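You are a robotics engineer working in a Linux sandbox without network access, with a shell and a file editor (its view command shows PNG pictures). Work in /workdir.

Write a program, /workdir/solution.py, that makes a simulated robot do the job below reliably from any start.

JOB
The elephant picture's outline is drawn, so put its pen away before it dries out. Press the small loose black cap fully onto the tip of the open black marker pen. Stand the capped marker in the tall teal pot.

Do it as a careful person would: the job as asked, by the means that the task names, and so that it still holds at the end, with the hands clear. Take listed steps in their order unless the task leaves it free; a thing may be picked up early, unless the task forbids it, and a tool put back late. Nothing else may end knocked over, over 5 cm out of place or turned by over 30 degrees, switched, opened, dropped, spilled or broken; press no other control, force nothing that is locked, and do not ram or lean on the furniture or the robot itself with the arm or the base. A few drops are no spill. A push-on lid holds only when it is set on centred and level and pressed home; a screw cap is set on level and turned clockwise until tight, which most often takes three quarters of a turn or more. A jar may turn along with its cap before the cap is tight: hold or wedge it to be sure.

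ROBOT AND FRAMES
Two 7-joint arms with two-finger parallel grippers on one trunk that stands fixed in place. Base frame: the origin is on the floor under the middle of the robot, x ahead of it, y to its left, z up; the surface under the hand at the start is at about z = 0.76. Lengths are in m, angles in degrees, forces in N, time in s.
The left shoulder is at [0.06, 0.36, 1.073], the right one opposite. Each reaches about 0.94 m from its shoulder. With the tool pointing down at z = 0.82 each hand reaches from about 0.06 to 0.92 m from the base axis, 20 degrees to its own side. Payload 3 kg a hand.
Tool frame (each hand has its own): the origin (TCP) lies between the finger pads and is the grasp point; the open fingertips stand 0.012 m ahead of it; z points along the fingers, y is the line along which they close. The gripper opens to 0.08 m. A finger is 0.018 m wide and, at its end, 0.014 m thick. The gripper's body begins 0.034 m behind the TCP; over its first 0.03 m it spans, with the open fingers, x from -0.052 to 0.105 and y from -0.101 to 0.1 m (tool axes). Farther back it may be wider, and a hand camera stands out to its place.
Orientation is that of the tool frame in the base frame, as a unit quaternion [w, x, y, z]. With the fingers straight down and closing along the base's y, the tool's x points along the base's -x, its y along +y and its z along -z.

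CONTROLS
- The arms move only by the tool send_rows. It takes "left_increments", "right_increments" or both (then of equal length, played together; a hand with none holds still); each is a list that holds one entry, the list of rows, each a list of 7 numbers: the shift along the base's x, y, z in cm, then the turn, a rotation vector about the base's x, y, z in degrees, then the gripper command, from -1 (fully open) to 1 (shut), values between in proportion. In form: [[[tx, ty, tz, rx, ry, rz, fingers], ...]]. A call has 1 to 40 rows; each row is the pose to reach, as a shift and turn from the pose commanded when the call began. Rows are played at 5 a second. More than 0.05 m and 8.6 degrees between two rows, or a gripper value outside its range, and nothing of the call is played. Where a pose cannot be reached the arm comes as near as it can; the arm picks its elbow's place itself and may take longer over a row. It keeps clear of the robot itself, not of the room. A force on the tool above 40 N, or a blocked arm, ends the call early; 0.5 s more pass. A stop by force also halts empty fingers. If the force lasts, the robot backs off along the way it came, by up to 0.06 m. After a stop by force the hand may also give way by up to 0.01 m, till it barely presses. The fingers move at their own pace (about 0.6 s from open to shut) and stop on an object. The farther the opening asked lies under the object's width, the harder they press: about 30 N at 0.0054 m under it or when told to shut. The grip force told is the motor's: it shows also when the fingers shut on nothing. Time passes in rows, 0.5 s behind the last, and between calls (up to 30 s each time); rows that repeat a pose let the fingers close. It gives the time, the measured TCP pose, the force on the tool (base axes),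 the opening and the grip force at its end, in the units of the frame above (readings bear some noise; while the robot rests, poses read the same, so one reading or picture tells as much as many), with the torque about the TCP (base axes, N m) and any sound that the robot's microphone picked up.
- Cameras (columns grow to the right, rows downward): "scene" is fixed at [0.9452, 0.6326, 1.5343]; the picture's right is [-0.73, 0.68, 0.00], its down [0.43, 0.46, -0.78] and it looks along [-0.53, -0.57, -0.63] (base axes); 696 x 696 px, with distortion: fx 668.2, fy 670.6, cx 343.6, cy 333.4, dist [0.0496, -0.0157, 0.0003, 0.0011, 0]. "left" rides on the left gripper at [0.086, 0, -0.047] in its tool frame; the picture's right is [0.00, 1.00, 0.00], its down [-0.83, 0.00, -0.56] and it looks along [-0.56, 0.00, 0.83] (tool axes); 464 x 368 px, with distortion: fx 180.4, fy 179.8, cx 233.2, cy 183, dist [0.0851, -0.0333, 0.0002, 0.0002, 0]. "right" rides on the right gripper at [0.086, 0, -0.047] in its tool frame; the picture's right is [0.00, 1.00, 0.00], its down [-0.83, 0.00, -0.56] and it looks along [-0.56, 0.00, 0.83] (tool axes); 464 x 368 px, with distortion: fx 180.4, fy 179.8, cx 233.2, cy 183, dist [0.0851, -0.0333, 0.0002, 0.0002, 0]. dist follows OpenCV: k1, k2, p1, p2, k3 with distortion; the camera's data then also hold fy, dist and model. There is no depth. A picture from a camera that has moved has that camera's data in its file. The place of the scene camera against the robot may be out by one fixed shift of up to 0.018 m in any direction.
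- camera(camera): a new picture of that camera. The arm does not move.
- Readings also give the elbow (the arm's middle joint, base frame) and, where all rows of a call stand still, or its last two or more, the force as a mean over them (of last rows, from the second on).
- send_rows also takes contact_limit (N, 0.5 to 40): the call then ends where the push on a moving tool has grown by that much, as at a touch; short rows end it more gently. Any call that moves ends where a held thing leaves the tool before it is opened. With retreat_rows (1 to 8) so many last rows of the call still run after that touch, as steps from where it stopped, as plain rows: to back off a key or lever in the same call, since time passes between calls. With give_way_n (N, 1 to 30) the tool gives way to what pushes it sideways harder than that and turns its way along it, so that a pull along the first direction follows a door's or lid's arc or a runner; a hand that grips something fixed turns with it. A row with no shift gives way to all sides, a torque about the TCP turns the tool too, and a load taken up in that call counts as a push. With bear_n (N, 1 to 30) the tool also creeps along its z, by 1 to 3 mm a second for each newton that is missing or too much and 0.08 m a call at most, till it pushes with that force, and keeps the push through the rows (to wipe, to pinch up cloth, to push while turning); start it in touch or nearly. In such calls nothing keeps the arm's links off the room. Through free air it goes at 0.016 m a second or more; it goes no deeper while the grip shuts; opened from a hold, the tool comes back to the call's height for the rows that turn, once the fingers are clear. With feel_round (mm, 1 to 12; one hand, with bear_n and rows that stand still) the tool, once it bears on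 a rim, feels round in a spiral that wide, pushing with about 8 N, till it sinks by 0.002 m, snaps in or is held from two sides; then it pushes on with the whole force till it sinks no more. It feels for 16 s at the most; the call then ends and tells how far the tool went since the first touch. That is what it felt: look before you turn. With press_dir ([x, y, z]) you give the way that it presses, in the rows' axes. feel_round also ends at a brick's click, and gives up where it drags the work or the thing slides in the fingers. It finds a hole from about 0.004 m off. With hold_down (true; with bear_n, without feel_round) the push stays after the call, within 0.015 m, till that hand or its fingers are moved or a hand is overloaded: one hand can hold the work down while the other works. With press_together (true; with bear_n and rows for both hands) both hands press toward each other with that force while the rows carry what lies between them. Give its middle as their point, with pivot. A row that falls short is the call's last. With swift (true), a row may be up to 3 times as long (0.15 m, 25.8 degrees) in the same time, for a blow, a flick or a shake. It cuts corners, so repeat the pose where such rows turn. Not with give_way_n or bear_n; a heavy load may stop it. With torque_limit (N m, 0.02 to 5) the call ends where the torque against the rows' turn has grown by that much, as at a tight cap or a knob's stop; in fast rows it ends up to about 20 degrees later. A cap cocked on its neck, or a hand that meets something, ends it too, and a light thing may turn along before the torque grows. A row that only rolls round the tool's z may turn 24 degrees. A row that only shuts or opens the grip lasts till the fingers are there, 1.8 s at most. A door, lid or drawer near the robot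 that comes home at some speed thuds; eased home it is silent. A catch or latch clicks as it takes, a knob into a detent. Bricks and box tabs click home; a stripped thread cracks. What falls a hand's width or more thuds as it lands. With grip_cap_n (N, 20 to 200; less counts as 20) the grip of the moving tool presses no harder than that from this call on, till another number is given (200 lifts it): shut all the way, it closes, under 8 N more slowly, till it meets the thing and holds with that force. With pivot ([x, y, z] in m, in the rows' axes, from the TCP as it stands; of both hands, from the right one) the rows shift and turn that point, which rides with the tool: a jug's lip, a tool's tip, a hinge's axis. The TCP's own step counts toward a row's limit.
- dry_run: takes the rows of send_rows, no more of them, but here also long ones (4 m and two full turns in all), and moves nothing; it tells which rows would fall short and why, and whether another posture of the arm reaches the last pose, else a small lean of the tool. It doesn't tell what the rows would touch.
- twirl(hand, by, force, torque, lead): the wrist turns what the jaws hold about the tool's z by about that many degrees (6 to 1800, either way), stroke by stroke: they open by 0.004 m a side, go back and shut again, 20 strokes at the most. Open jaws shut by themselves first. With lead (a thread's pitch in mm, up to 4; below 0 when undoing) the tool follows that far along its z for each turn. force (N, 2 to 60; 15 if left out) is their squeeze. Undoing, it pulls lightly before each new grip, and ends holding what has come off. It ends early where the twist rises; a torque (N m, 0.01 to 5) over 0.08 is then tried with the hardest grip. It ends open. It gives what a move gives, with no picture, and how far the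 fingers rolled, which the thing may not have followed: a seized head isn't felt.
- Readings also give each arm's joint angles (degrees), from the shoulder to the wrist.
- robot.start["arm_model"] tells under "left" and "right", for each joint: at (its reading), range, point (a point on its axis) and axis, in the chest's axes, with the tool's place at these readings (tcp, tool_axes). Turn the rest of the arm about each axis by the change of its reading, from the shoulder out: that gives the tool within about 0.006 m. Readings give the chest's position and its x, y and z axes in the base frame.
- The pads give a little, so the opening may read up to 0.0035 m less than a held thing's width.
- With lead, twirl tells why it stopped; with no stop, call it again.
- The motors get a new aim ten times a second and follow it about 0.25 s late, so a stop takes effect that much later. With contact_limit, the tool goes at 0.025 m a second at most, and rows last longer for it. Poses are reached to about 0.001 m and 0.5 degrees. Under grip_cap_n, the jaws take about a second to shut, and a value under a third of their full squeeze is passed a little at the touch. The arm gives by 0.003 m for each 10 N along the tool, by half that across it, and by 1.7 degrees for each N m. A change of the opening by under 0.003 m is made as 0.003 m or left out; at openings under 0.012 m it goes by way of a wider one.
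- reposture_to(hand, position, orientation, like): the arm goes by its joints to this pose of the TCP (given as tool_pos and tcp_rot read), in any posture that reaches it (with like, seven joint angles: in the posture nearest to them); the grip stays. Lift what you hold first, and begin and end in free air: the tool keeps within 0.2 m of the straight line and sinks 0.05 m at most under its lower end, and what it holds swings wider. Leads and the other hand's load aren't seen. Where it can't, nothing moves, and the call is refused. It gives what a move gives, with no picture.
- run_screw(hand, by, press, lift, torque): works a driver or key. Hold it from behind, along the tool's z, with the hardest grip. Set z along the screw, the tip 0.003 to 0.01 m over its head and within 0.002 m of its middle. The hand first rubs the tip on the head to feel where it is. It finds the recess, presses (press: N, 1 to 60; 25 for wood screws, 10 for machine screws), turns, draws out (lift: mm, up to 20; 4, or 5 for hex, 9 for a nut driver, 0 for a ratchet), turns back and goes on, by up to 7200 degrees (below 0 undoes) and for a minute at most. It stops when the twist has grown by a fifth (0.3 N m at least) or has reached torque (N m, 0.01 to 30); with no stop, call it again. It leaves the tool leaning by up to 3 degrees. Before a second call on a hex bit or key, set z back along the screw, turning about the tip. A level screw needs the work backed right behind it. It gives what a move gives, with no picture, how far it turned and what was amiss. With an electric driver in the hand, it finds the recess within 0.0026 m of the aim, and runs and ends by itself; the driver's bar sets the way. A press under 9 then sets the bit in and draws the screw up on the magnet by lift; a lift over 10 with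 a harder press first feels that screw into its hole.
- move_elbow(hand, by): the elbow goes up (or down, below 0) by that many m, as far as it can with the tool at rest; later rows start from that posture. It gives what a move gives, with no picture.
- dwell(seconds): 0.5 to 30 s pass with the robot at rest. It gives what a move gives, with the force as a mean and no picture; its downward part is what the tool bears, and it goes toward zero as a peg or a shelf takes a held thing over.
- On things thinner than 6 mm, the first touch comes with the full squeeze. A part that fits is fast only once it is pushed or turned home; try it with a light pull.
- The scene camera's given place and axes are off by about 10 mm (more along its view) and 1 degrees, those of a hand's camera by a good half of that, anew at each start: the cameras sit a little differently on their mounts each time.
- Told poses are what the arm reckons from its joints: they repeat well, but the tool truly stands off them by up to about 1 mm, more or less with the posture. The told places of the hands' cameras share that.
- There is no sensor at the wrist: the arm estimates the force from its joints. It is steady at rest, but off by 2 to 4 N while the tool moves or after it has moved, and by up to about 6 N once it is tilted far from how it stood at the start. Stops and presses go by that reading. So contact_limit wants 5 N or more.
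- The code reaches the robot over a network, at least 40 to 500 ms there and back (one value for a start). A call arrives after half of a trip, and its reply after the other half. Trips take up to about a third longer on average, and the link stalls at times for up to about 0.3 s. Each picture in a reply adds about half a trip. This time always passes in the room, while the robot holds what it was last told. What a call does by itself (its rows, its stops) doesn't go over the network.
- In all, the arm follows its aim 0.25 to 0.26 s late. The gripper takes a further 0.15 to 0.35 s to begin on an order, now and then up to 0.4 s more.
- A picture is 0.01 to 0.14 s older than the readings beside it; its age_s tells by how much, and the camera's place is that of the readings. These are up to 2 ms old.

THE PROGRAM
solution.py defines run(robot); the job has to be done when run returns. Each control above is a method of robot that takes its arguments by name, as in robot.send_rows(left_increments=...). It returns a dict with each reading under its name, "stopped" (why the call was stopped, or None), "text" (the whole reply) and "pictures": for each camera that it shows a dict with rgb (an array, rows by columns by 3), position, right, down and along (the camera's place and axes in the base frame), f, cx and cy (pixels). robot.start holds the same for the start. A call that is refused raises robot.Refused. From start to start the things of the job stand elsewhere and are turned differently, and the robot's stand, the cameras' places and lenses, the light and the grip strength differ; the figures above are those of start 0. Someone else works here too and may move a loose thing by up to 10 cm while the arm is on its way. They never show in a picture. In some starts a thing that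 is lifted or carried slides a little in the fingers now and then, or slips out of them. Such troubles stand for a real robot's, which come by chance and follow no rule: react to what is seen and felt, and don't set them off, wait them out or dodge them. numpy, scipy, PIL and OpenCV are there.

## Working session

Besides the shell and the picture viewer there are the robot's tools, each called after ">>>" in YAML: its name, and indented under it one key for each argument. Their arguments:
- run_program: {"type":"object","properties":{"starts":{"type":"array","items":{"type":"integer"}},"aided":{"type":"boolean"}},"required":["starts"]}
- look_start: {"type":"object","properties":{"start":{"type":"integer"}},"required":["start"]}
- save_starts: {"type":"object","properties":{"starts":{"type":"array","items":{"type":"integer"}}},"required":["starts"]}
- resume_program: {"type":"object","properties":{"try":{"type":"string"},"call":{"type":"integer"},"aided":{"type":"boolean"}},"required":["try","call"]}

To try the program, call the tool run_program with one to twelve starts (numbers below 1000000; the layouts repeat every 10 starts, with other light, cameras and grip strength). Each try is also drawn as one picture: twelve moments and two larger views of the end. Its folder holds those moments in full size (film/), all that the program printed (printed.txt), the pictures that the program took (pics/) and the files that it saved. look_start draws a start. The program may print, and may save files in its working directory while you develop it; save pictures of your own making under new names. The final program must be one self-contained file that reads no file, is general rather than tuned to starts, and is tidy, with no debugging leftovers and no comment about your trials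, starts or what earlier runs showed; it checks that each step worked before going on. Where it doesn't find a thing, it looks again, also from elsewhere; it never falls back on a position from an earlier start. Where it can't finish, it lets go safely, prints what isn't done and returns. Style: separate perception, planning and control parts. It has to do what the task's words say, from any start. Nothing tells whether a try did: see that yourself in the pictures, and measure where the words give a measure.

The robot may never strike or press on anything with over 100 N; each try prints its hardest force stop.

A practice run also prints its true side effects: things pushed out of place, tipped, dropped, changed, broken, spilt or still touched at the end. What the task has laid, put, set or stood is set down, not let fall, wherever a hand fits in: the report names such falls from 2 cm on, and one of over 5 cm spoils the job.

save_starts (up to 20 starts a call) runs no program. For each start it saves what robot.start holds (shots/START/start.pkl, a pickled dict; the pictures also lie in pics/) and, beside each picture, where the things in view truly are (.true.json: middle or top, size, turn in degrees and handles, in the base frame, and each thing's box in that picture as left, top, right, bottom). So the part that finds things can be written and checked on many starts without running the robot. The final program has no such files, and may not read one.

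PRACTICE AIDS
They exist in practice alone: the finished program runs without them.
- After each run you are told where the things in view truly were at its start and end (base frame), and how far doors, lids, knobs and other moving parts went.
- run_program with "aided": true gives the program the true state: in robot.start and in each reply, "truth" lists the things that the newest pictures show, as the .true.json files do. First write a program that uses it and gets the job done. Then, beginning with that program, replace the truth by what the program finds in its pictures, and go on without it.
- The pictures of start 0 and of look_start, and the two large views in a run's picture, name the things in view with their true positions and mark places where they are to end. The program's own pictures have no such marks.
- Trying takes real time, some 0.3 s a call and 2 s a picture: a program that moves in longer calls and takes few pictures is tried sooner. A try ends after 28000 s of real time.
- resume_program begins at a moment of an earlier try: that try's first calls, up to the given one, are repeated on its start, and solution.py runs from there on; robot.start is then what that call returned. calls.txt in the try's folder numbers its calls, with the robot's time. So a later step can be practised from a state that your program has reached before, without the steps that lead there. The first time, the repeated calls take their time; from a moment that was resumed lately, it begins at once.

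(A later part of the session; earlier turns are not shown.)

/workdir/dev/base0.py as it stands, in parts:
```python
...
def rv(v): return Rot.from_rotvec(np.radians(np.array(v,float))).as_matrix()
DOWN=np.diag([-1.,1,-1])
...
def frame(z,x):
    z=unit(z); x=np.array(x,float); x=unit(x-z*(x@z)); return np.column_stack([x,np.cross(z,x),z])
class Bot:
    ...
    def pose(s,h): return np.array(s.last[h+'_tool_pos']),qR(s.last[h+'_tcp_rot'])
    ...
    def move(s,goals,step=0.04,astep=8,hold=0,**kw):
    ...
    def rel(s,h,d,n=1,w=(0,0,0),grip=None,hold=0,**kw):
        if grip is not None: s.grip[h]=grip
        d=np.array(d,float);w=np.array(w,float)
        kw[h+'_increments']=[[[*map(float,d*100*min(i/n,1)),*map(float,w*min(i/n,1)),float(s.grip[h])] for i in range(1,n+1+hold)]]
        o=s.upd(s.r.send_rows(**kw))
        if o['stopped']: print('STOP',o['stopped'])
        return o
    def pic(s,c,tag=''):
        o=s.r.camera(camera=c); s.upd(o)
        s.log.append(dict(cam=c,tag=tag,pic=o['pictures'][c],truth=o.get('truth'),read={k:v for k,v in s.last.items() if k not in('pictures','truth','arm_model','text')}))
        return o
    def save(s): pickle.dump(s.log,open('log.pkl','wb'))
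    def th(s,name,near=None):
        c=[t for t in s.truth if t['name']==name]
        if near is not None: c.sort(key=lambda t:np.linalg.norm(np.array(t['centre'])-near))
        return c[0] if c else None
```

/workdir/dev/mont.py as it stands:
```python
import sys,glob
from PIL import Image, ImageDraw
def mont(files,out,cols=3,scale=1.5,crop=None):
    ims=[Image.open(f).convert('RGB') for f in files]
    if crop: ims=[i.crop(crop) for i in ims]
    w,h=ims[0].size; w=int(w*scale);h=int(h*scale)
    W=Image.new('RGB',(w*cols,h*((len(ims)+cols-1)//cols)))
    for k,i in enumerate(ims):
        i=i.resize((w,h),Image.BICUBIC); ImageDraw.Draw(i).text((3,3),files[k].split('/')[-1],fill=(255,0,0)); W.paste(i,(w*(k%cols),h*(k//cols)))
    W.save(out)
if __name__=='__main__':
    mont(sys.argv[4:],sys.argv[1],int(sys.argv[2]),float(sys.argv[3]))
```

```bash
cd /workdir; cut -c1-330 runs/003_start0/printed.txt | head -48; python3 dev/mont.py /tmp/a.png 4 1.1 $(ls runs/003_start0/pics/*{right,left}.png | sort | tail -n +3)
```

```text
above t 3.2 |L [0.5988, 0.3155, 1.1287] [1.7, 0.0, 2.1] 0.0801 0.0 |R [0.7643, -0.0838, 0.7856] [0.8, 0.8, 0.8] 0.0222 0.1 []
STOP stopped in row 10 (right hand): the force on the tool changed by as much as was asked; the commanded pose now lies on the row's line, as far along as the tool got
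touch t 5.9 |L [0.5989, 0.3156, 1.1286] [2.1, 0.4, 2.0] 0.0801 0.1 |R [0.7641, -0.0851, 0.7723] [0.0, 0.7, 2.4] 0.0222 0.0 ["stopped in row 10 (right hand): the force on the tool changed by as much as was asked; the commanded pose now lies on the row's line, as far along as the tool got"]
down t 6.7 |L [0.5989, 0.3156, 1.1286] [2.0, 0.3, 2.0] 0.0801 0.2 |R [0.7647, -0.0843, 0.7734] [-0.1, 0.5, 0.2] 0.0222 0.1 []
shut t 8.4 |L [0.5989, 0.3156, 1.1286] [1.9, 0.2, 1.9] 0.0801 0.0 |R [0.7647, -0.0844, 0.7735] [1.0, -0.2, -0.1] 0.0093 30.3 []
lift t 9.7 |L [0.5991, 0.3155, 1.1285] [1.0, 1.2, -0.1] 0.0801 0.0 |R [0.7643, -0.0853, 0.8537] [-0.3, 0.5, -0.4] 0.0093 29.7 []
{'name': 'marker pen', 'centre': [0.743, -0.08, 0.846], 'size': [0.011, 0.011, 0.131], 'yaw': 76.0, 'tilt': 90, 'foot_top_z': [0.839, 0.852]}
park t 12.1 |L [0.5991, 0.3156, 1.1284] [-0.5, 1.9, 0.2] 0.0801 0.1 |R [0.5497, -0.3298, 0.9002] [0.8, 2.2, -0.1] 0.0093 30.0 []
shut t 19.9 |L [0.5705, -0.0395, 0.7899] [-0.6, 0.3, 0.4] 0.0111 29.9 |R [0.5497, -0.3297, 0.8998] [0.6, 1.4, 0.8] 0.0093 29.9 []
lift t 21.2 |L [0.5696, -0.0393, 0.8803] [-0.8, 1.1, 1.9] 0.0111 29.8 |R [0.5495, -0.3296, 0.8999] [0.4, 1.7, 0.4] 0.0093 30.2 []
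{'name': 'marker cap', 'centre': [0.569, -0.039, 0.871], 'size': [0.014, 0.012, 0.042], 'yaw': -91.0, 'tilt': 0, 'foot_top_z': [0.85, 0.893]}
Rp [[-4.54519478e-01  7.07106781e-01 -5.41675220e-01]
 [ 4.54519478e-01  7.07106781e-01  5.41675220e-01]
 [ 7.66044443e-01  2.77555756e-17 -6.42787610e-01]] Rc [[ 7.07106781e-01  5.41675220e-01  4.54519478e-01]
 [ 7.07106781e-01 -5.41675220e-01 -4.54519478e-01]
 [ 4.66718108e-17  6.42787610e-01 -7.66044443e-01]]
l t 23.3 |L [0.4457, 0.004, 1.0524] [-2.5, 1.3, -0.4] 0.0111 29.8 |R [0.5496, -0.3296, 0.8997] [-0.4, 1.0, 2.2] 0.0093 30.5 []
[29.3, -11.6, 19.5, 150.0, 37.2, 1.2, -122.2]
r t 25.5 |L [0.4452, 0.0041, 1.0511] [-1.9, 0.0, -0.6] 0.0111 29.5 |R [0.5447, -0.0933, 0.8986] [-1.0, 0.4, 1.7] 0.0093 29.6 []
[6.7, 29.4, 10.1, 108.3, 39.2, 75.3, 40.0]
near t 26.8 |L [0.4842, -0.0343, 0.9874] [-2.3, -0.7, 0.1] 0.0111 30.0 |R [0.5439, -0.0953, 0.8974] [0.0, 1.2, 2.0] 0.0093 29.8 []
[ 0.48409182 -0.03409182  0.98681156] [ 0.54410386 -0.09410386  0.89811341]
{'name': 'marker cap', 'centre': [0.488, -0.038, 0.98], 'size': [0.014, 0.012, 0.042], 'yaw': -116.0, 'tilt': 40, 'foot_top_z': [0.959, 1.001]} {'name': 'marker pen', 'centre': [0.529, -0.081, 0.909], 'size': [0.011, 0.011, 0.131], 'yaw': 34.0, 'tilt': 40, 'foot_top_z': [0.855, 0.963]}
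in 0.005 t 28.8 |L [0.4889, -0.0388, 0.9786] [-1.3, 1.8, 0.0] 0.0111 29.9 |R [0.5438, -0.0951, 0.8973] [-1.7, 0.8, 1.3] 0.0093 29.9 []
   F [ 0.4 -1.7 -1.4] [-0.6 -0.5 -2.1] depth 0.005615789005900384 -0.0009377681486046136
{'name': 'marker cap', 'centre': [0.493, -0.043, 0.972], 'size': [0.014, 0.012, 0.042], 'yaw': -116.0, 'tilt': 40, 'foot_top_z': [0.95, 0.993]} {'name': 'marker pen', 'centre': [0.529, -0.081, 0.909], 'size': [0.011, 0.011, 0.131], 'yaw': 34.0, 'tilt': 40, 'foot_top_z': [0.855, 0.963]}
in 0.015 t 30.7 |L [0.4934, -0.0429, 0.972] [-2.3, 0.8, -0.7] 0.0111 30.0 |R [0.5438, -0.0951, 0.8973] [-1.7, 0.9, 1.2] 0.0093 29.7 []
   F [-1.1 -2.1 -0.9] [-0.6 -0.6 -2.1] depth 0.014580549838465255 -0.0009377681486046136
in 0.022 t 32.2 |L [0.4956, -0.0462, 0.9676] [-2.5, 2.5, 3.2] 0.0111 29.9 |R [0.5447, -0.0963, 0.8966] [1.8, -0.1, -1.7] 0.0093 29.6 []
   F [-0.  -0.7 -4.7] [ 1.2 -0.1  2.2] depth 0.020451002515384956 -0.002428490161899218
{'name': 'marker cap', 'centre': [0.499, -0.05, 0.96], 'size': [0.014, 0.012, 0.042], 'yaw': -117.0, 'tilt': 40, 'foot_top_z': [0.939, 0.982]} {'name': 'marker pen', 'centre': [0.53, -0.082, 0.908], 'size': [0.011, 0.011, 0.131], 'yaw': 34.0, 'tilt': 40, 'foot_top_z': [0.854, 0.962]}
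in 0.028 t 34.0 |L [0.4977, -0.0477, 0.9645] [-8.7, 4.1, 11.0] 0.0111 30.2 |R [0.5464, -0.0987, 0.8941] [6.3, -2.7, -10.3] 0.0093 30.0 []
   F [ -3.3   0.1 -14.2] [ 2.5 -1.7 12. ] depth 0.024462010408673136 -0.006207131128152017
in 0.031 t 35.5 |L [0.4994, -0.0503, 0.9623] [-11.8, 9.0, 17.5] 0.0111 30.3 |R [0.5481, -0.1016, 0.8921] [12.1, -7.2, -16.2] 0.0093 29.6 []
   F [ -2.   -0.  -22.9] [ 3.5  0.  21.2] depth 0.028101741937524675 -0.009830009611681392
{'name': 'marker cap', 'centre': [0.503, -0.054, 0.955], 'size': [0.014, 0.012, 0.042], 'yaw': -117.0, 'tilt': 40, 'foot_top_z': [0.934, 0.977]} {'name': 'marker pen', 'centre': [0.533, -0.087, 0.903], 'size': [0.011, 0.011, 0.131], 'yaw': 33.0, 'tilt': 41, 'foot_top_z': [0.85, 0.957]}
in 0.034 t 37.2 |L [0.5007, -0.0508, 0.9567] [-16.4, 11.9, 19.9] 0.0111 30.8 |R [0.5493, -0.1028, 0.8921] [12.9, -10.2, -17.2] 0.0093 30.2 []
   F [ -3.2  -2.5 -28.1] [ 1.9  1.5 23.7] depth 0.03320972587880068 -0.01092085635809429
in 0.037 t 38.6 |L [0.5031, -0.0527, 0.9543] [-16.4, 13.0, 19.2] 0.0111 30.7 |R [0.5497, -0.1029, 0.8926] [14.6, -10.4, -16.7] 0.0093 30.4 []
   F [ -2.4  -3.6 -28.1] [ 3.   2.8 24.2] depth 0.037002666296275966 -0.010765093875370845
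in 0.040 t 40.0 |L [0.5048, -0.0547, 0.9529] [-18.2, 12.8, 18.0] 0.0111 30.2 |R [0.5496, -0.103, 0.8924] [13.5, -10.3, -16.5] 0.0093 29.6 []
   F [ -3.8  -5.2 -27.9] [ 2.3  2.3 23.5] depth 0.03975685058402916 -0.010918302763994624
in 0.043 t 41.3 |L [0.5058, -0.056, 0.9499] [-17.1, 13.4, 18.3] 0.0111 30.3 |R [0.5496, -0.1035, 0.8922] [14.2, -11.5, -17.8] 0.0093 30.3 []
   F [ -2.6  -4.8 -27.9] [ 1.9  2.5 25.3] depth 0.043100378712031796 -0.011298771391454425
{'name': 'marker cap', 'centre': [0.509, -0.06, 0.943], 'size': [0.014, 0.012, 0.042], 'yaw': -119.0, 'tilt': 40, 'foot_top_z': [0.922, 0.964]} {'name': 'marker pen', 'centre': [0.54, -0.094, 0.893], 'size': [0.011, 0.011, 0.131], 'yaw': 33.0, 'tilt': 45, 'foot_top_z': [0.842, 0.945]}
```

View /tmp/a.png

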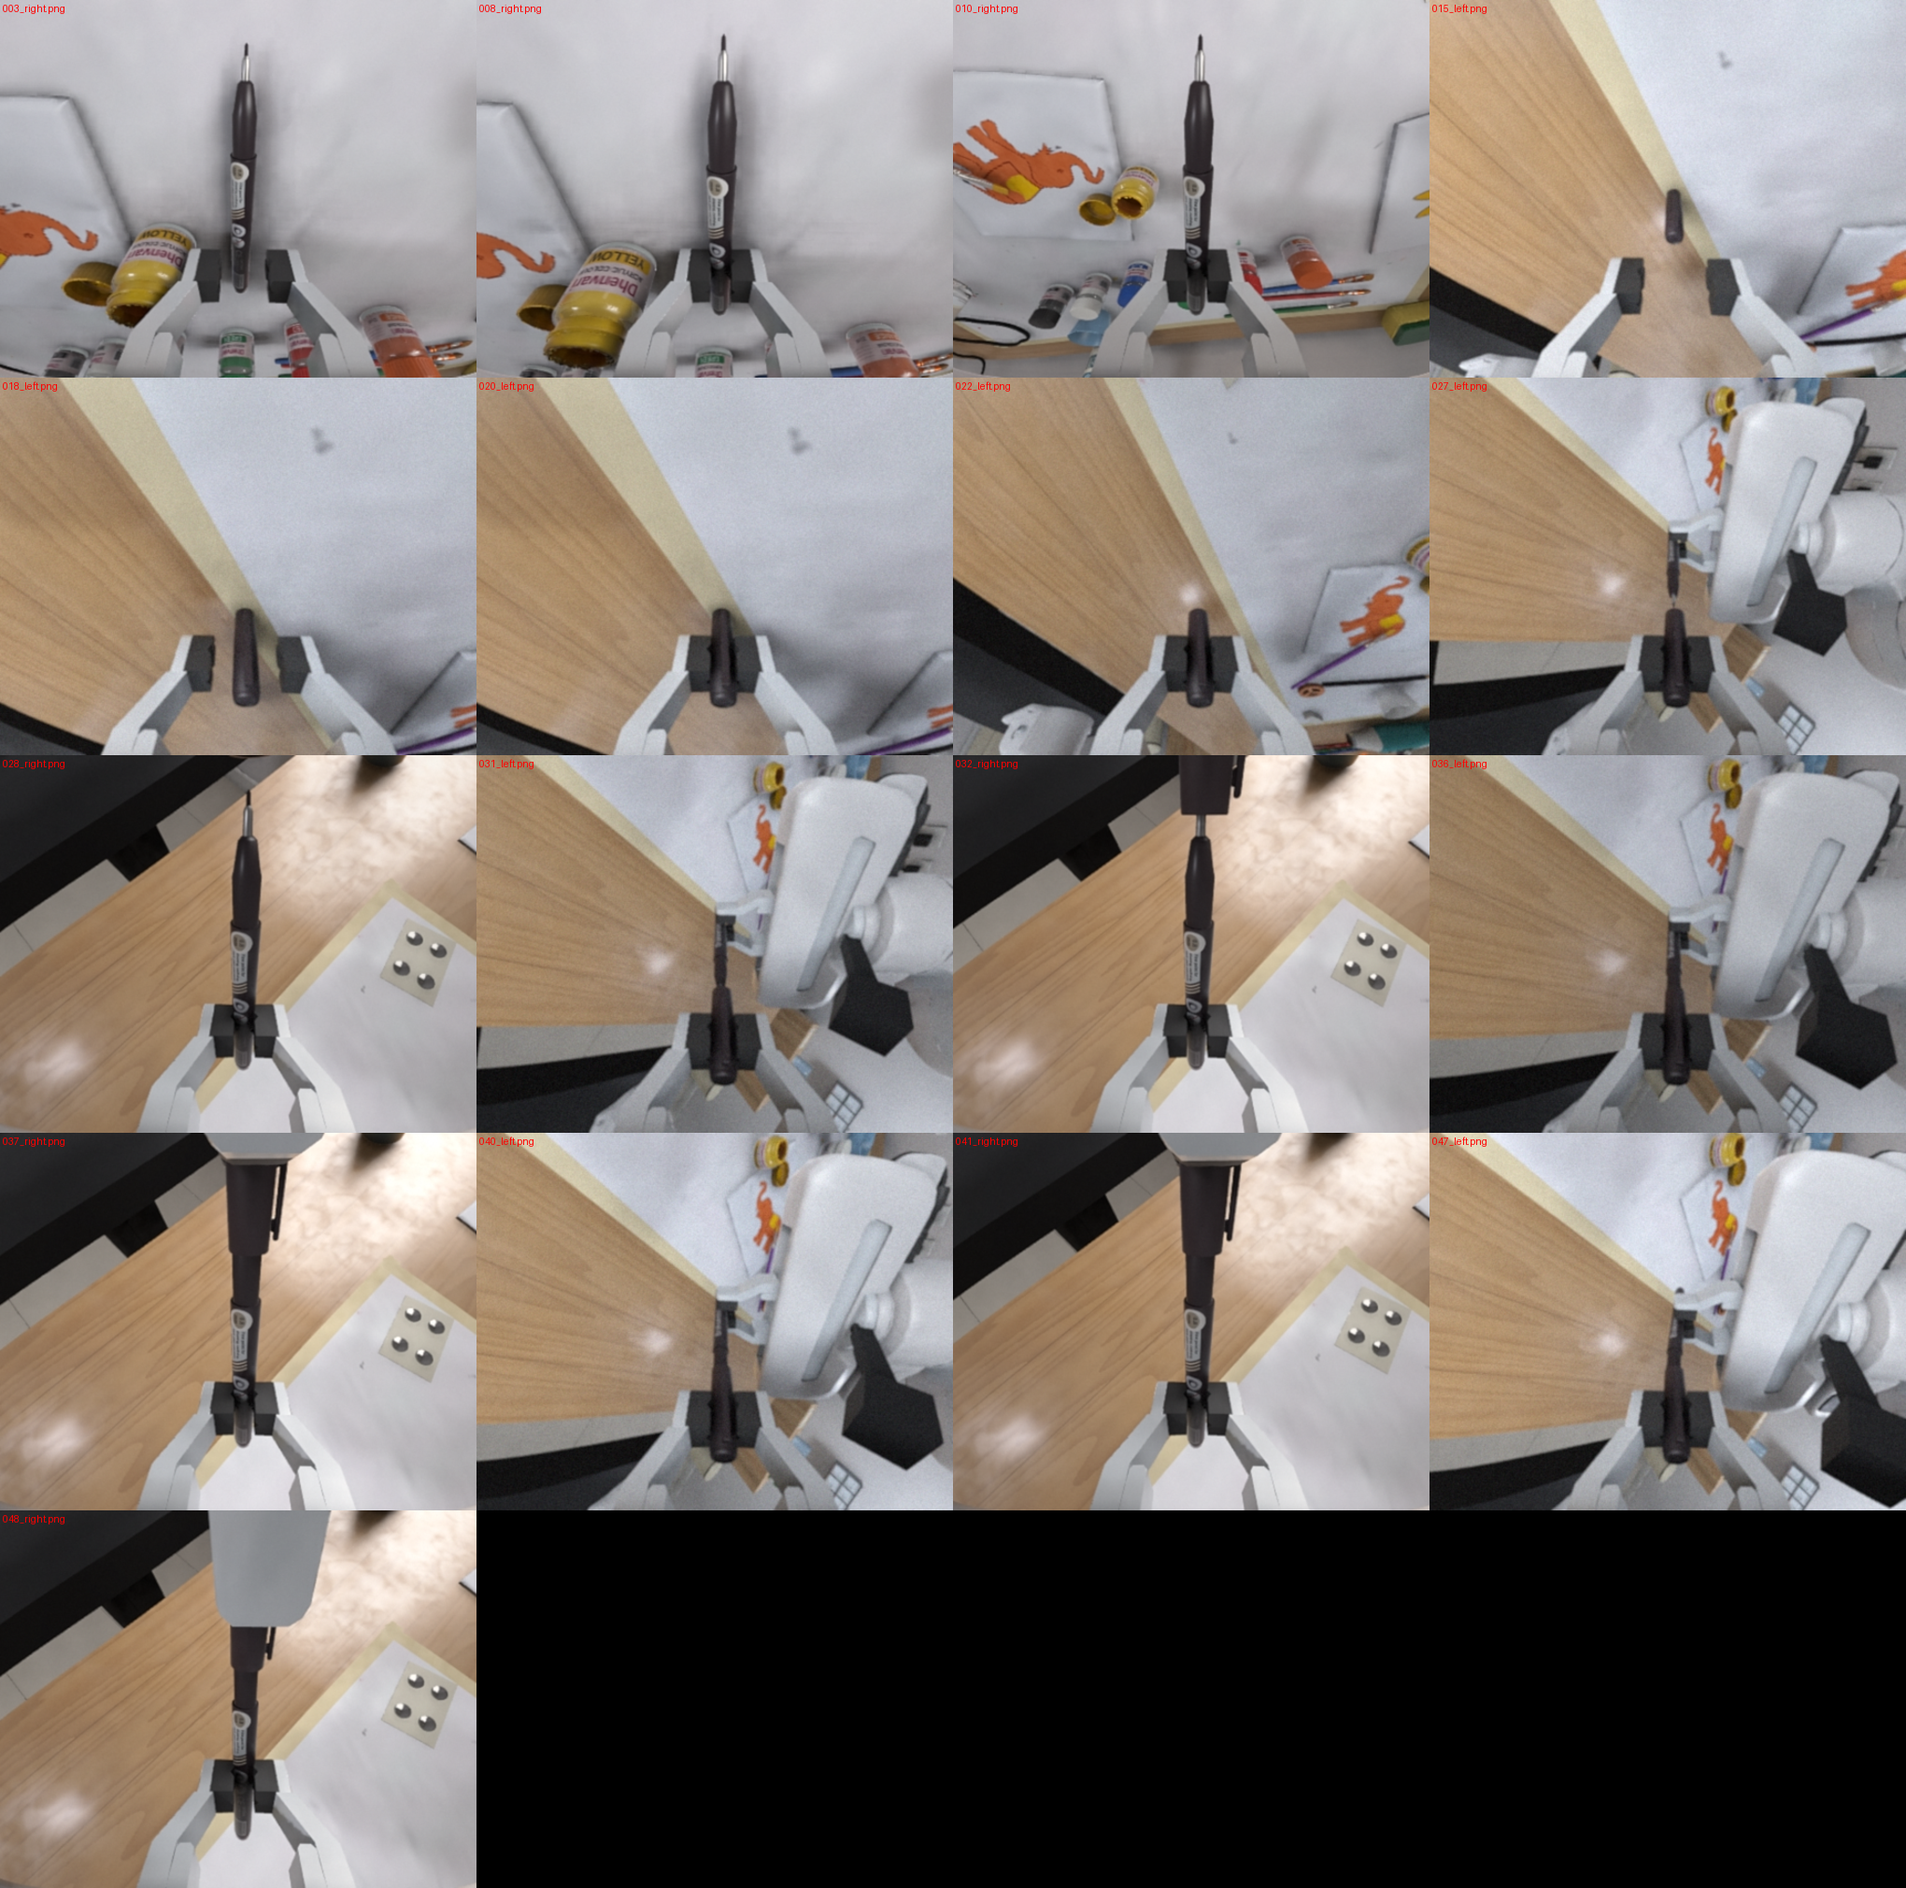

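View /workdir/runs/003_start0/film.png

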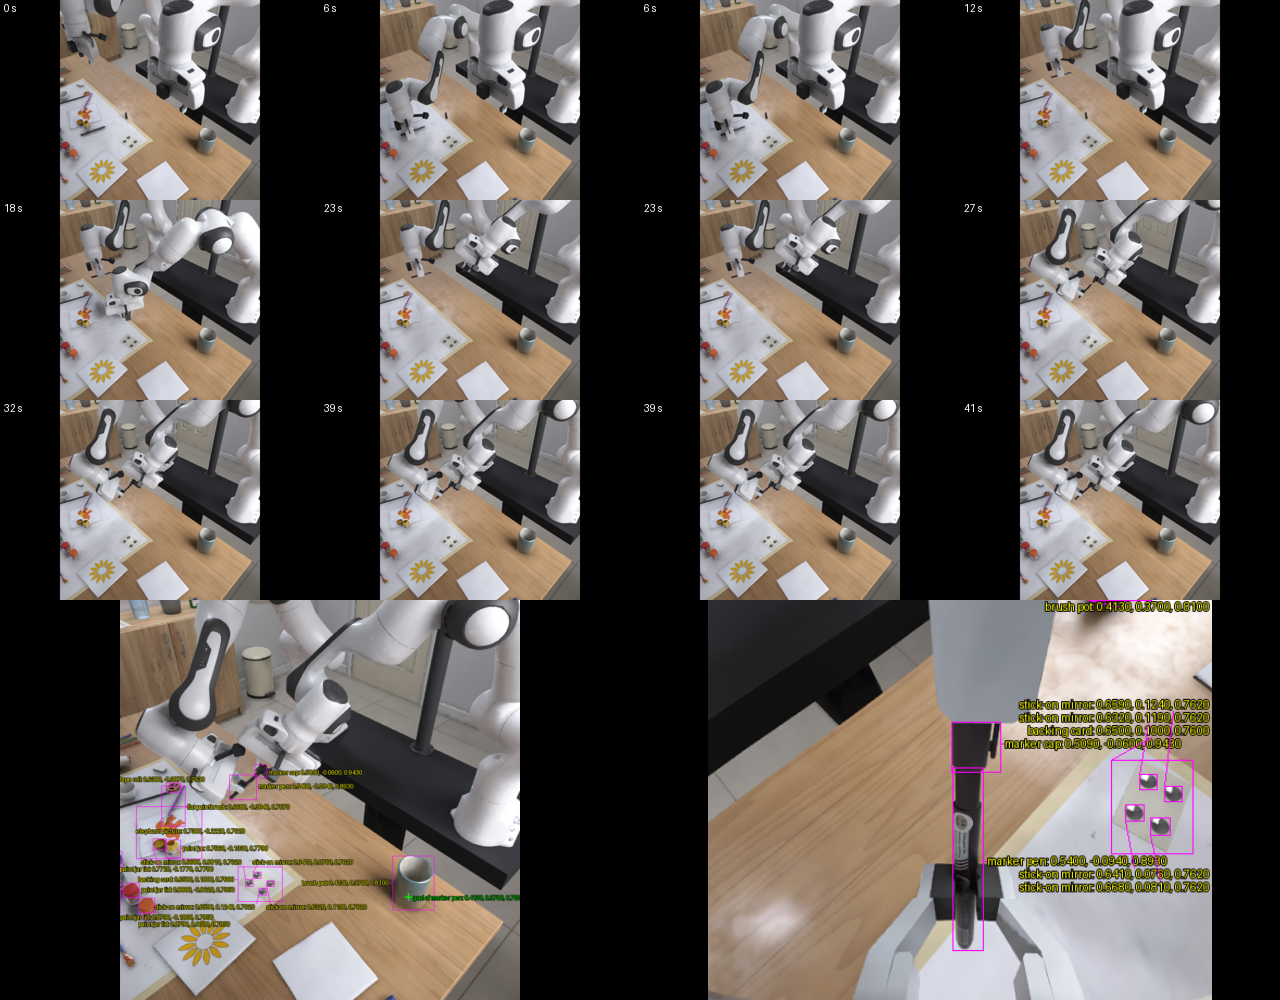

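```bash
cd /workdir; cat runs/003_start0/calls.txt | tr '\n' ';'; cat >> dev/base0.py <<'E'
def show(b,tag):
    o=b.last
    print(tag,'t',o['t'],'|L',o['left_tool_pos'],o['left_ft_force'],o['left_opening'],'|R',o['right_tool_pos'],o['right_ft_force'],o['right_opening'],[l for l in o['text'].split('\n') if not l.startswith(('left_','right_','chest','t:','truth')) and 'joints allow' not in l])
def op(w): return 1-2*w/0.08
E
cat dev/base0.py > solution.py; cat >> solution.py <<'E'
def run(robot):
    b=Bot(robot); T=np.array([0.5,-0.05,0.96])
    Rc=b.pose('left')[1]
    def st(tag):
        show(b,tag); print('    F',np.round(np.array(b.last['left_ft_force'])@Rc,1),np.round(np.array(b.last['right_ft_force'])@Rc,1),'rel',np.round((b.pose('left')[0]-b.pose('right')[0])@Rc*1000,1))
    def pics():
        b.pic('left'); b.pic('right'); c,p=b.th('marker cap',T),b.th('marker pen'); print(c,p,np.linalg.norm(np.subtract(c['centre'],p['centre'])))
    st('start')
    b.rel('left',[0,0,0],n=10,bear_n=8,feel_round=3); st('feel'); pics()
    b.rel('left',[0,0,0],n=20,bear_n=12); st('bear12'); pics()
    b.rel('left',[0,0,0],n=20,bear_n=20); st('bear20'); pics()
    b.rel('left',-Rc[:,2]*0.006,n=3,hold=3); st('back'); 
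    for i in range(5): b.rel('left',-Rc[:,2]*0.003,n=2,hold=3); st('back'); 
    pics()
    b.save()
E
```

```text
1 2.3 s send_rows;2 3.2 s send_rows;3 3.3 s camera;4 5.9 s send_rows;5 6.7 s send_rows;6 8.4 s send_rows;7 8.5 s camera;8 9.7 s send_rows;9 9.7 s camera;10 12.1 s send_rows;11 15.7 s send_rows;12 16.8 s send_rows;13 16.9 s camera;14 18.0 s send_rows;15 18.1 s camera;16 19.9 s send_rows;17 19.9 s camera;18 21.2 s send_rows;19 21.3 s camera;20 23.3 s send_rows;21 25.5 s send_rows;22 26.8 s send_rows;23 26.8 s camera;24 26.9 s camera;25 27.0 s camera;26 28.8 s send_rows;27 28.8 s camera;28 28.9 s camera;29 30.7 s send_rows;30 32.2 s send_rows;31 32.3 s camera;32 32.4 s camera;33 34.0 s send_rows;34 35.5 s send_rows;35 35.6 s camera;36 35.7 s camera;37 37.2 s send_rows;38 38.6 s send_rows;39 40.0 s send_rows;40 41.3 s send_rows;41 41.4 s camera;42 41.4 s camera;
```

>>> resume_program:
  try: "003_start0"
  call: 29
  aided: true

```text
start 0: the program ran to its end; ended at 57 s after 17 calls; force stops 0; side effects: black marker is still touched; black marker/cap is still touched; picture: runs/004_start0/film.png
truly, at the start (base frame, m): marker pen middle [0.743, -0.079, 0.765], turned 75.0 degrees; brush pot middle [0.413, 0.37, 0.81], turned -8.0 degrees; paint jar middle [0.758, -0.127, 0.779], turned -118.0 degrees; marker cap middle [0.57, -0.039, 0.781], turned -90.0 degrees; blank board middle [0.68, 0.36, 0.762], turned -97.0 degrees; paint jar lid middle [0.772, -0.177, 0.77], turned -90.0 degrees; elephant picture middle [0.731, -0.221, 0.762], turned -107.0 degrees; paint jar lid middle [0.879, -0.186, 0.795], turned -104.0 degrees; marker cap middle [0.642, 0.484, 0.766], turned 85.0 degrees; paint jar lid middle [0.897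, -0.124, 0.795], turned -91.0 degrees; paint jar lid middle [0.888, -0.062, 0.795], turned -78.0 degrees; flat paintbrush middle [0.668, -0.303, 0.767], turned 45.0 degrees; blue marker pen middle [0.695, 0.48, 0.766], turned 85.0 degrees; marker cap middle [0.632, 0.51, 0.766], turned 92.0 degrees; paint jar lid middle [0.879, 0.0, 0.795], turned -115.0 degrees; stick-on mirror middle [0.632, 0.119, 0.762], turned -90.0 degrees
truly, at the end (base frame, m): marker pen middle [0.528, -0.08, 0.909], turned 34.0 degrees; brush pot middle [0.413, 0.37, 0.81], turned -8.0 degrees; marker cap middle [0.505, -0.055, 0.95], turned -118.0 degrees; stick-on mirror middle [0.641, 0.076, 0.762], turned -90.0 degrees; paint jar middle [0.756, -0.133, 0.779], turned -120.0 degrees; stick-on mirror middle [0.668, 0.081, 0.762], turned -90.0 degrees; backing card middle [0.65, 0.1, 0.76], turned -78.0 degrees; elephant picture middle [0.73, -0.222, 0.762], turned -107.0 degrees; stick-on mirror middle [0.632, 0.119, 0.762], turned -90.0 degrees; paint jar lid middle [0.772, -0.177, 0.77], turned -90.0 degrees; flat paintbrush middle [0.668, -0.304, 0.767], turned 45.0 degrees; stick-on mirror middle [0.659, 0.124, 0.762], turned -90.0 degrees; tape roll middle [0.63, -0.387, 0.763], turned 96.0 degrees; paint jar lid middle [0.888, -0.062, 0.795], turned -78.0 degrees; paint jar lid middle [0.879, -0.186, 0.795], turned -104.0 degrees; paint jar lid middle [0.879, 0.0, 0.795], turned -115.0 degrees
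w': 34.0, 'tilt': 40, 'foot_top_z': [0.853, 0.961]} 0.054607691765904146
bear12 t 42.0 |L [0.5042, -0.0553, 0.953] [-7.4, 5.4, 7.5] 0.0111 |R [0.5468, -0.0996, 0.8936] [5.0, -2.3, -5.8] 0.0093 []
    F [ -1.4  -2.1 -11.6] [1.9 0.2 7.8] rel [  1.2  -8.9 -85. ]
{'name': 'marker cap', 'centre': [0.508, -0.059, 0.946], 'size': [0.014, 0.012, 0.042], 'yaw': -118.0, 'tilt': 40, 'foot_top_z': [0.924, 0.967]} {'name': 'marker pen', 'centre': [0.532, -0.085, 0.905], 'size': [0.011, 0.011, 0.131], 'yaw': 34.0, 'tilt': 41, 'foot_top_z': [0.851, 0.959]} 0.05415717865620397
bear20 t 46.7 |L [0.5066, -0.0585, 0.9502] [-11.5, 9.4, 13.7] 0.0111 |R [0.5487, -0.1022, 0.892] [8.3, -5.9, -11.9] 0.0093 ['heard: snap']
    F [ -1.5  -2.5 -20. ] [ 1.7  0.  15.6] rel [  1.1  -9.1 -83.6]
{'name': 'marker cap', 'centre': [0.51, -0.062, 0.943], 'size': [0.014, 0.012, 0.042], 'yaw': -118.0, 'tilt': 40, 'foot_top_z': [0.922, 0.964]} {'name': 'marker pen', 'centre': [0.534, -0.087, 0.903], 'size': [0.011, 0.011, 0.131], 'yaw': 33.0, 'tilt': 41, 'foot_top_z': [0.849, 0.957]} 0.05292447448959691
back t 48.7 |L [0.5044, -0.0564, 0.9514] [-6.0, 4.6, 7.6] 0.0111 |R [0.5466, -0.1, 0.8933] [4.8, -4.8, -8.4] 0.0093 []
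    F [ -1.   -0.9 -10.6] [ 0.  -0.2 10.8] rel [  0.9  -9.2 -83.5]
back t 50.2 |L [0.504, -0.0553, 0.953] [-3.1, 3.6, 3.0] 0.0111 |R [0.5461, -0.0986, 0.8944] [2.5, -1.2, -5.0] 0.0093 []
    F [ 0.3 -1.7 -5.3] [ 0.9 -1.2  5.5] rel [  0.8  -8.6 -83.7]
back t 51.8 |L [0.503, -0.0542, 0.954] [-0.9, 1.3, 1.4] 0.0111 |R [0.5451, -0.0974, 0.8956] [-2.3, 0.6, -1.0] 0.0093 []
    F [ 0.3 -0.3 -2.1] [-1.2 -2.2 -0.6] rel [  0.7  -8.7 -83.5]
back t 53.3 |L [0.5026, -0.0536, 0.9549] [1.0, 0.1, -3.2] 0.0111 |R [0.5447, -0.0968, 0.8965] [-3.5, 1.9, 2.4] 0.0093 []
    F [ 0.8 -1.6  2.9] [-1.1 -1.4 -4.3] rel [  0.7  -8.7 -83.5]
back t 54.9 |L [0.5018, -0.0525, 0.9556] [2.5, -3.1, -4.5] 0.0111 |R [0.544, -0.0956, 0.897] [-5.2, 3.8, 5.3] 0.0093 []
    F [-0.4  0.1  6. ] [-1.  -1.5 -8.1] rel [  0.6  -8.6 -83.7]
back t 56.4 |L [0.5007, -0.0515, 0.9565] [4.5, -5.5, -8.5] 0.0111 |R [0.5432, -0.0943, 0.8978] [-7.4, 5.0, 8.9] 0.0093 []
    F [-0.7 -0.  11.1] [ -1.7  -1.  -12.5] rel [  0.2  -8.5 -83.7]
{'name': 'marker cap', 'centre': [0.505, -0.055, 0.95], 'size': [0.014, 0.012, 0.042], 'yaw': -118.0, 'tilt': 40, 'foot_top_z': [0.928, 0.971]} {'name': 'marker pen', 'centre': [0.528, -0.08, 0.909], 'size': [0.011, 0.011, 0.131], 'yaw': 34.0, 'tilt': 40, 'foot_top_z': [0.855, 0.964]} 0.053244718047896496
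```

```bash
cd /workdir; cut -c1-530 runs/004_start0/printed.txt | head -6; python3 dev/mont.py /tmp/a.png 4 1.0 $(ls runs/004_start0/pics/*right.png | sort | tail -n 4)  $(ls runs/004_start0/pics/*left.png | sort | tail -n 4)
```

```text
start t 30.7 |L [0.4933, -0.0431, 0.972] [-2.3, 0.8, -0.7] 0.0111 |R [0.5439, -0.0951, 0.8975] [-1.7, 0.9, 1.2] 0.0093 []
    F [-1.1 -2.1 -0.9] [-0.6 -0.6 -2.1] rel [   0.9   -7.7 -103.7]
STOP stopped in row 10 (left hand): it sank and bears again, or is held from two sides; the commanded pose is now the measured one
feel t 37.3 |L [0.5023, -0.0531, 0.9548] [-0.6, 2.1, 0.1] 0.0111 |R [0.5455, -0.0971, 0.8958] [-1.1, 0.0, 0.2] 0.0093 ['the left tool went since the first touch: [0.0065, -0.0069, -0.0124]', 'stopped in row 10 (left hand): it sank and bears again, or is held from two sides; the commanded pose is now the measured one']
    F [ 1.1 -1.4 -1.3] [-0.8 -0.5 -0.7] rel [  0.5  -9.3 -84.8]
{'name': 'marker cap', 'centre': [0.506, -0.057, 0.948], 'size': [0.014, 0.012, 0.042], 'yaw': -117.0, 'tilt': 40, 'foot_top_z': [0.927, 0.969]} {'name': 'marker pen', 'centre': [0.531, -0.083, 0.907], 'size': [0.011, 0.011, 0.131], 'yaw': 34.0, 'tilt': 40, 'foot_top_z': [0.853, 0.961]} 0.054607691765904146
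```

View /tmp/a.png

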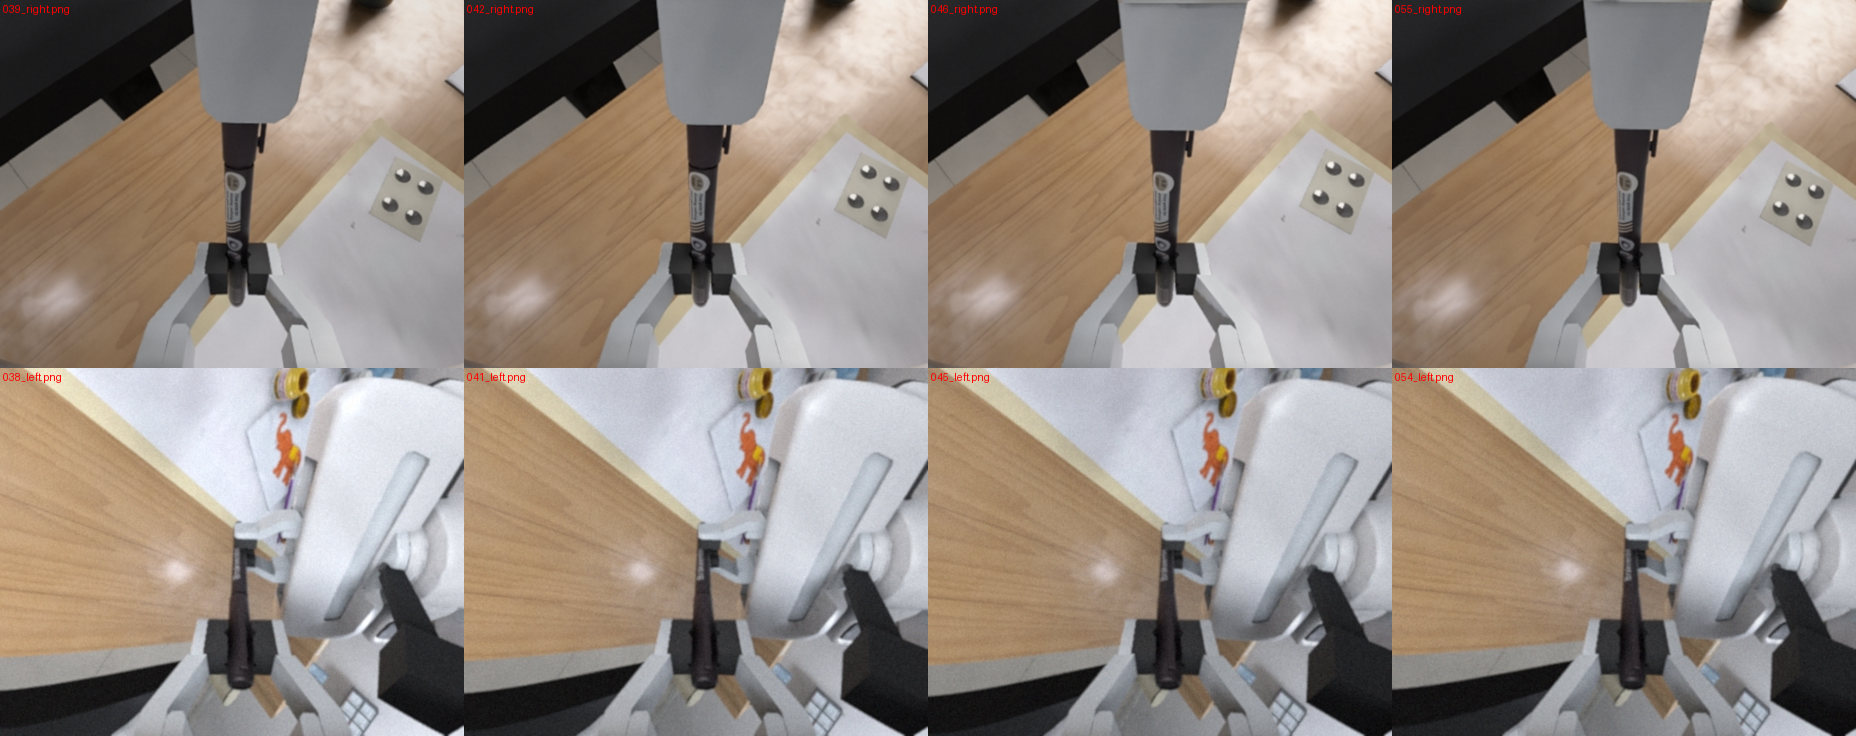

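```bash
cd /workdir; cat dev/base0.py > solution.py; cat >> solution.py <<'E'
def run(robot):
    b=Bot(robot)
    try: job(b)
    finally: b.save()
def job(b):
    pen=b.th('marker pen'); P=np.array(pen['centre']); C=P+[-0.173,0.04,0.016]; pot=np.array(b.th('brush pot')['centre'])
    def tr(tag):
        p,c,o=b.th('marker pen'),b.th('marker cap',C),b.th('brush pot')
        f=lambda t:(t['centre'],t['yaw'],t['tilt']) if t else None
        print('  T',tag,b.last['t'],f(p),f(c),f(o)); return p,c,o
    b.move({'right':([0.50,-0.2,1.02],DOWN),'left':([0.45,0.25,1.08],DOWN)}); b.pic('left','survey'); b.pic('right','survey'); p,c,o=tr('survey')
    for k in range(2):
        P=np.array(p['centre']); a=rv([0,0,p['yaw']+90])@np.array([1.,0,0]); R=frame([0,0,-1],a)
        b.move({'right':([*(P-a*0.03)[:2],0.88 if k==0 else 0.83],R,-1 if k==0 else op(0.024))}); b.pic('right','penhover'); p,c,o=tr('penhover')
    P=np.array(p['centre']); G=P+a*0.003; G[2]=0.7728
    b.move({'right':(G+[0,0,0.04],R)}); b.move({'right':(G,R)},step=0.012); b.pic('right','pendown')
    b.move({'right':(None,None,1)},hold=2); show(b,'shut')
    G2=G+R[:,1]*0.03*np.sign(R[1,1])
    b.move({'right':(G+[0,0,0.006],R)});b.move({'right':(G2+[0,0,0.006],R)},step=0.015);b.move({'right':(G2,R)},step=0.003)
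    b.move({'right':(None,None,op(0.018))},hold=1); b.pic('right','regrip'); tr('regrip')
    G2=G2-a*0.025
    b.move({'right':(G2,R)},step=0.012);b.move({'right':(None,None,1)},hold=2); show(b,'shut'); b.pic('right','penheld')
    b.move({'right':(G2+[0,0,0.1],R)}); show(b,'lift'); b.pic('right','penlift'); tr('penlift')
    b.move({'right':([0.58,-0.36,0.93],R)}); b.pic('right','park'); b.pic('scene'); p,c,o=tr('park')
    RL=rv([0,0,-115])@DOWN
    for z in (0.93,0.85):
        if c: C=np.array(c['centre'])+[0,-0.001,0]
        b.move({'left':([C[0],C[1],z],RL,-1 if z>0.9 else op(0.03))}); b.pic('left','caphover'); p,c,o=tr('caphover')
    C=np.array(c['centre'])+[0,-0.001,0]
    b.move({'left':([C[0],C[1],0.83],RL)});b.move({'left':([C[0],C[1],0.790],RL)},step=0.015); b.pic('left','capdown')
    b.move({'left':(None,None,1)},hold=2); show(b,'shut')
    b.move({'left':([C[0],C[1],0.92],RL)}); show(b,'lift'); b.pic('left','caplift'); tr('caplift')
    th=np.radians(50); az=np.radians(135)
    a=np.array([np.cos(az)*np.cos(th),np.sin(az)*np.cos(th),np.sin(th)])
    Rp=frame(np.array([0,0,-1.])+a*a[2],a)
    T=np.array([0.56,-0.05,0.96]); C=T
    Rc=frame(-a,Rp[:,1])
    pp=T-a*(0.0655+0.022)-Rp[:,2]*0.0073
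    pc=T+a*0.030
    b.move({'left':(pc+a*0.09,Rc)})
    b.move({'right':(pp,Rp)})
    b.move({'left':(pc+a*0.004,Rc),'right':(pp,Rp)}); show(b,'near')
    b.pic('left','near'); b.pic('right','near'); p,c,o=tr('near')
    print('  pen in hand',np.round((np.array(p['centre'])-b.pose('right')[0])@Rp*1000,1),'cap in hand',c and np.round((np.array(c['centre'])-b.pose('left')[0])@Rc*1000,1))
    def depth(): return 0.1175-(b.pose('left')[0]-b.pose('right')[0])@a
    def st(tag):
        o=b.last
        print(tag,o['t'],'F',np.round(np.array(o['left_ft_force'])@Rc,1),np.round(np.array(o['right_ft_force'])@Rc,1),'rel',np.round((b.pose('left')[0]-b.pose('right')[0])@Rc*1000,1),'d %.1f'%(depth()*1000),o['left_grasp_force'],o['right_grasp_force'],[l for l in o['text'].split('\n') if 'heard' in l])
    if b.last['left_opening']<0.005 or b.last['right_opening']<0.005: return
    b.rel('left',-a*0.044,n=16,contact_limit=6); st('touch'); b.pic('left','touch'); b.pic('right','touch')
    for k in range(3):
        if depth()>0.028: break
        b.rel('left',[0,0,0],n=10,bear_n=8,feel_round=3); st('feel')
    b.pic('left','bead'); b.pic('right','bead')
    if depth()<0.028: return
    for k in range(14):
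        o=b.rel('left',-a*0.002,n=1,hold=1); st('push')
        if 'snap' in o['text'] or -np.array(o['left_ft_force'])@Rc[:,2]>27: break
    b.pic('left','home'); b.pic('right','home'); tr('home')
    b.rel('left',a*0.002*(k+1)*0.9,n=3); st('relax')
    b.move({'right':(None,None,op(0.04))},hold=1)
    b.rel('right',-Rp[:,2]*0.05-a*0.02,n=3)
    b.move({'right':([0.58,-0.36,1.0],DOWN,-1)})
    b.pic('left','carry'); b.pic('scene'); p,c,o=tr('carry')
    if o: pot=np.array(o['centre'])
    b.move({'left':([T[0],T[1],1.05],rv([0,0,-100])@DOWN)})
    RL=rv([0,0,-40])@DOWN
    b.move({'left':([*(pot-RL[:,0]*0.05)[:2],1.06],RL)}); b.pic('left','pothover'); p,c,o=tr('pothover'); pot=np.array(o['centre'])
    b.move({'left':([*pot[:2],1.02],RL)}); b.pic('left','pothover'); p,c,o=tr('pothover'); pot=np.array(o['centre'])
    b.move({'left':([*pot[:2],0.91],RL)},step=0.02); b.pic('left','inpot')
    b.rel('left',[0,0,-0.03],n=15,contact_limit=5); show(b,'bottom')
    b.rel('left',[0,0,0],n=4,w=RL[:,1]*14,pivot=[0,0,-0.128]); show(b,'lean')
    b.move({'left':(None,None,op(0.04))},hold=2)
    b.rel('left',[0,0,0.1],n=4); b.pic('left','end'); b.pic('scene'); tr('end')
E
```

```text
(no output)
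```

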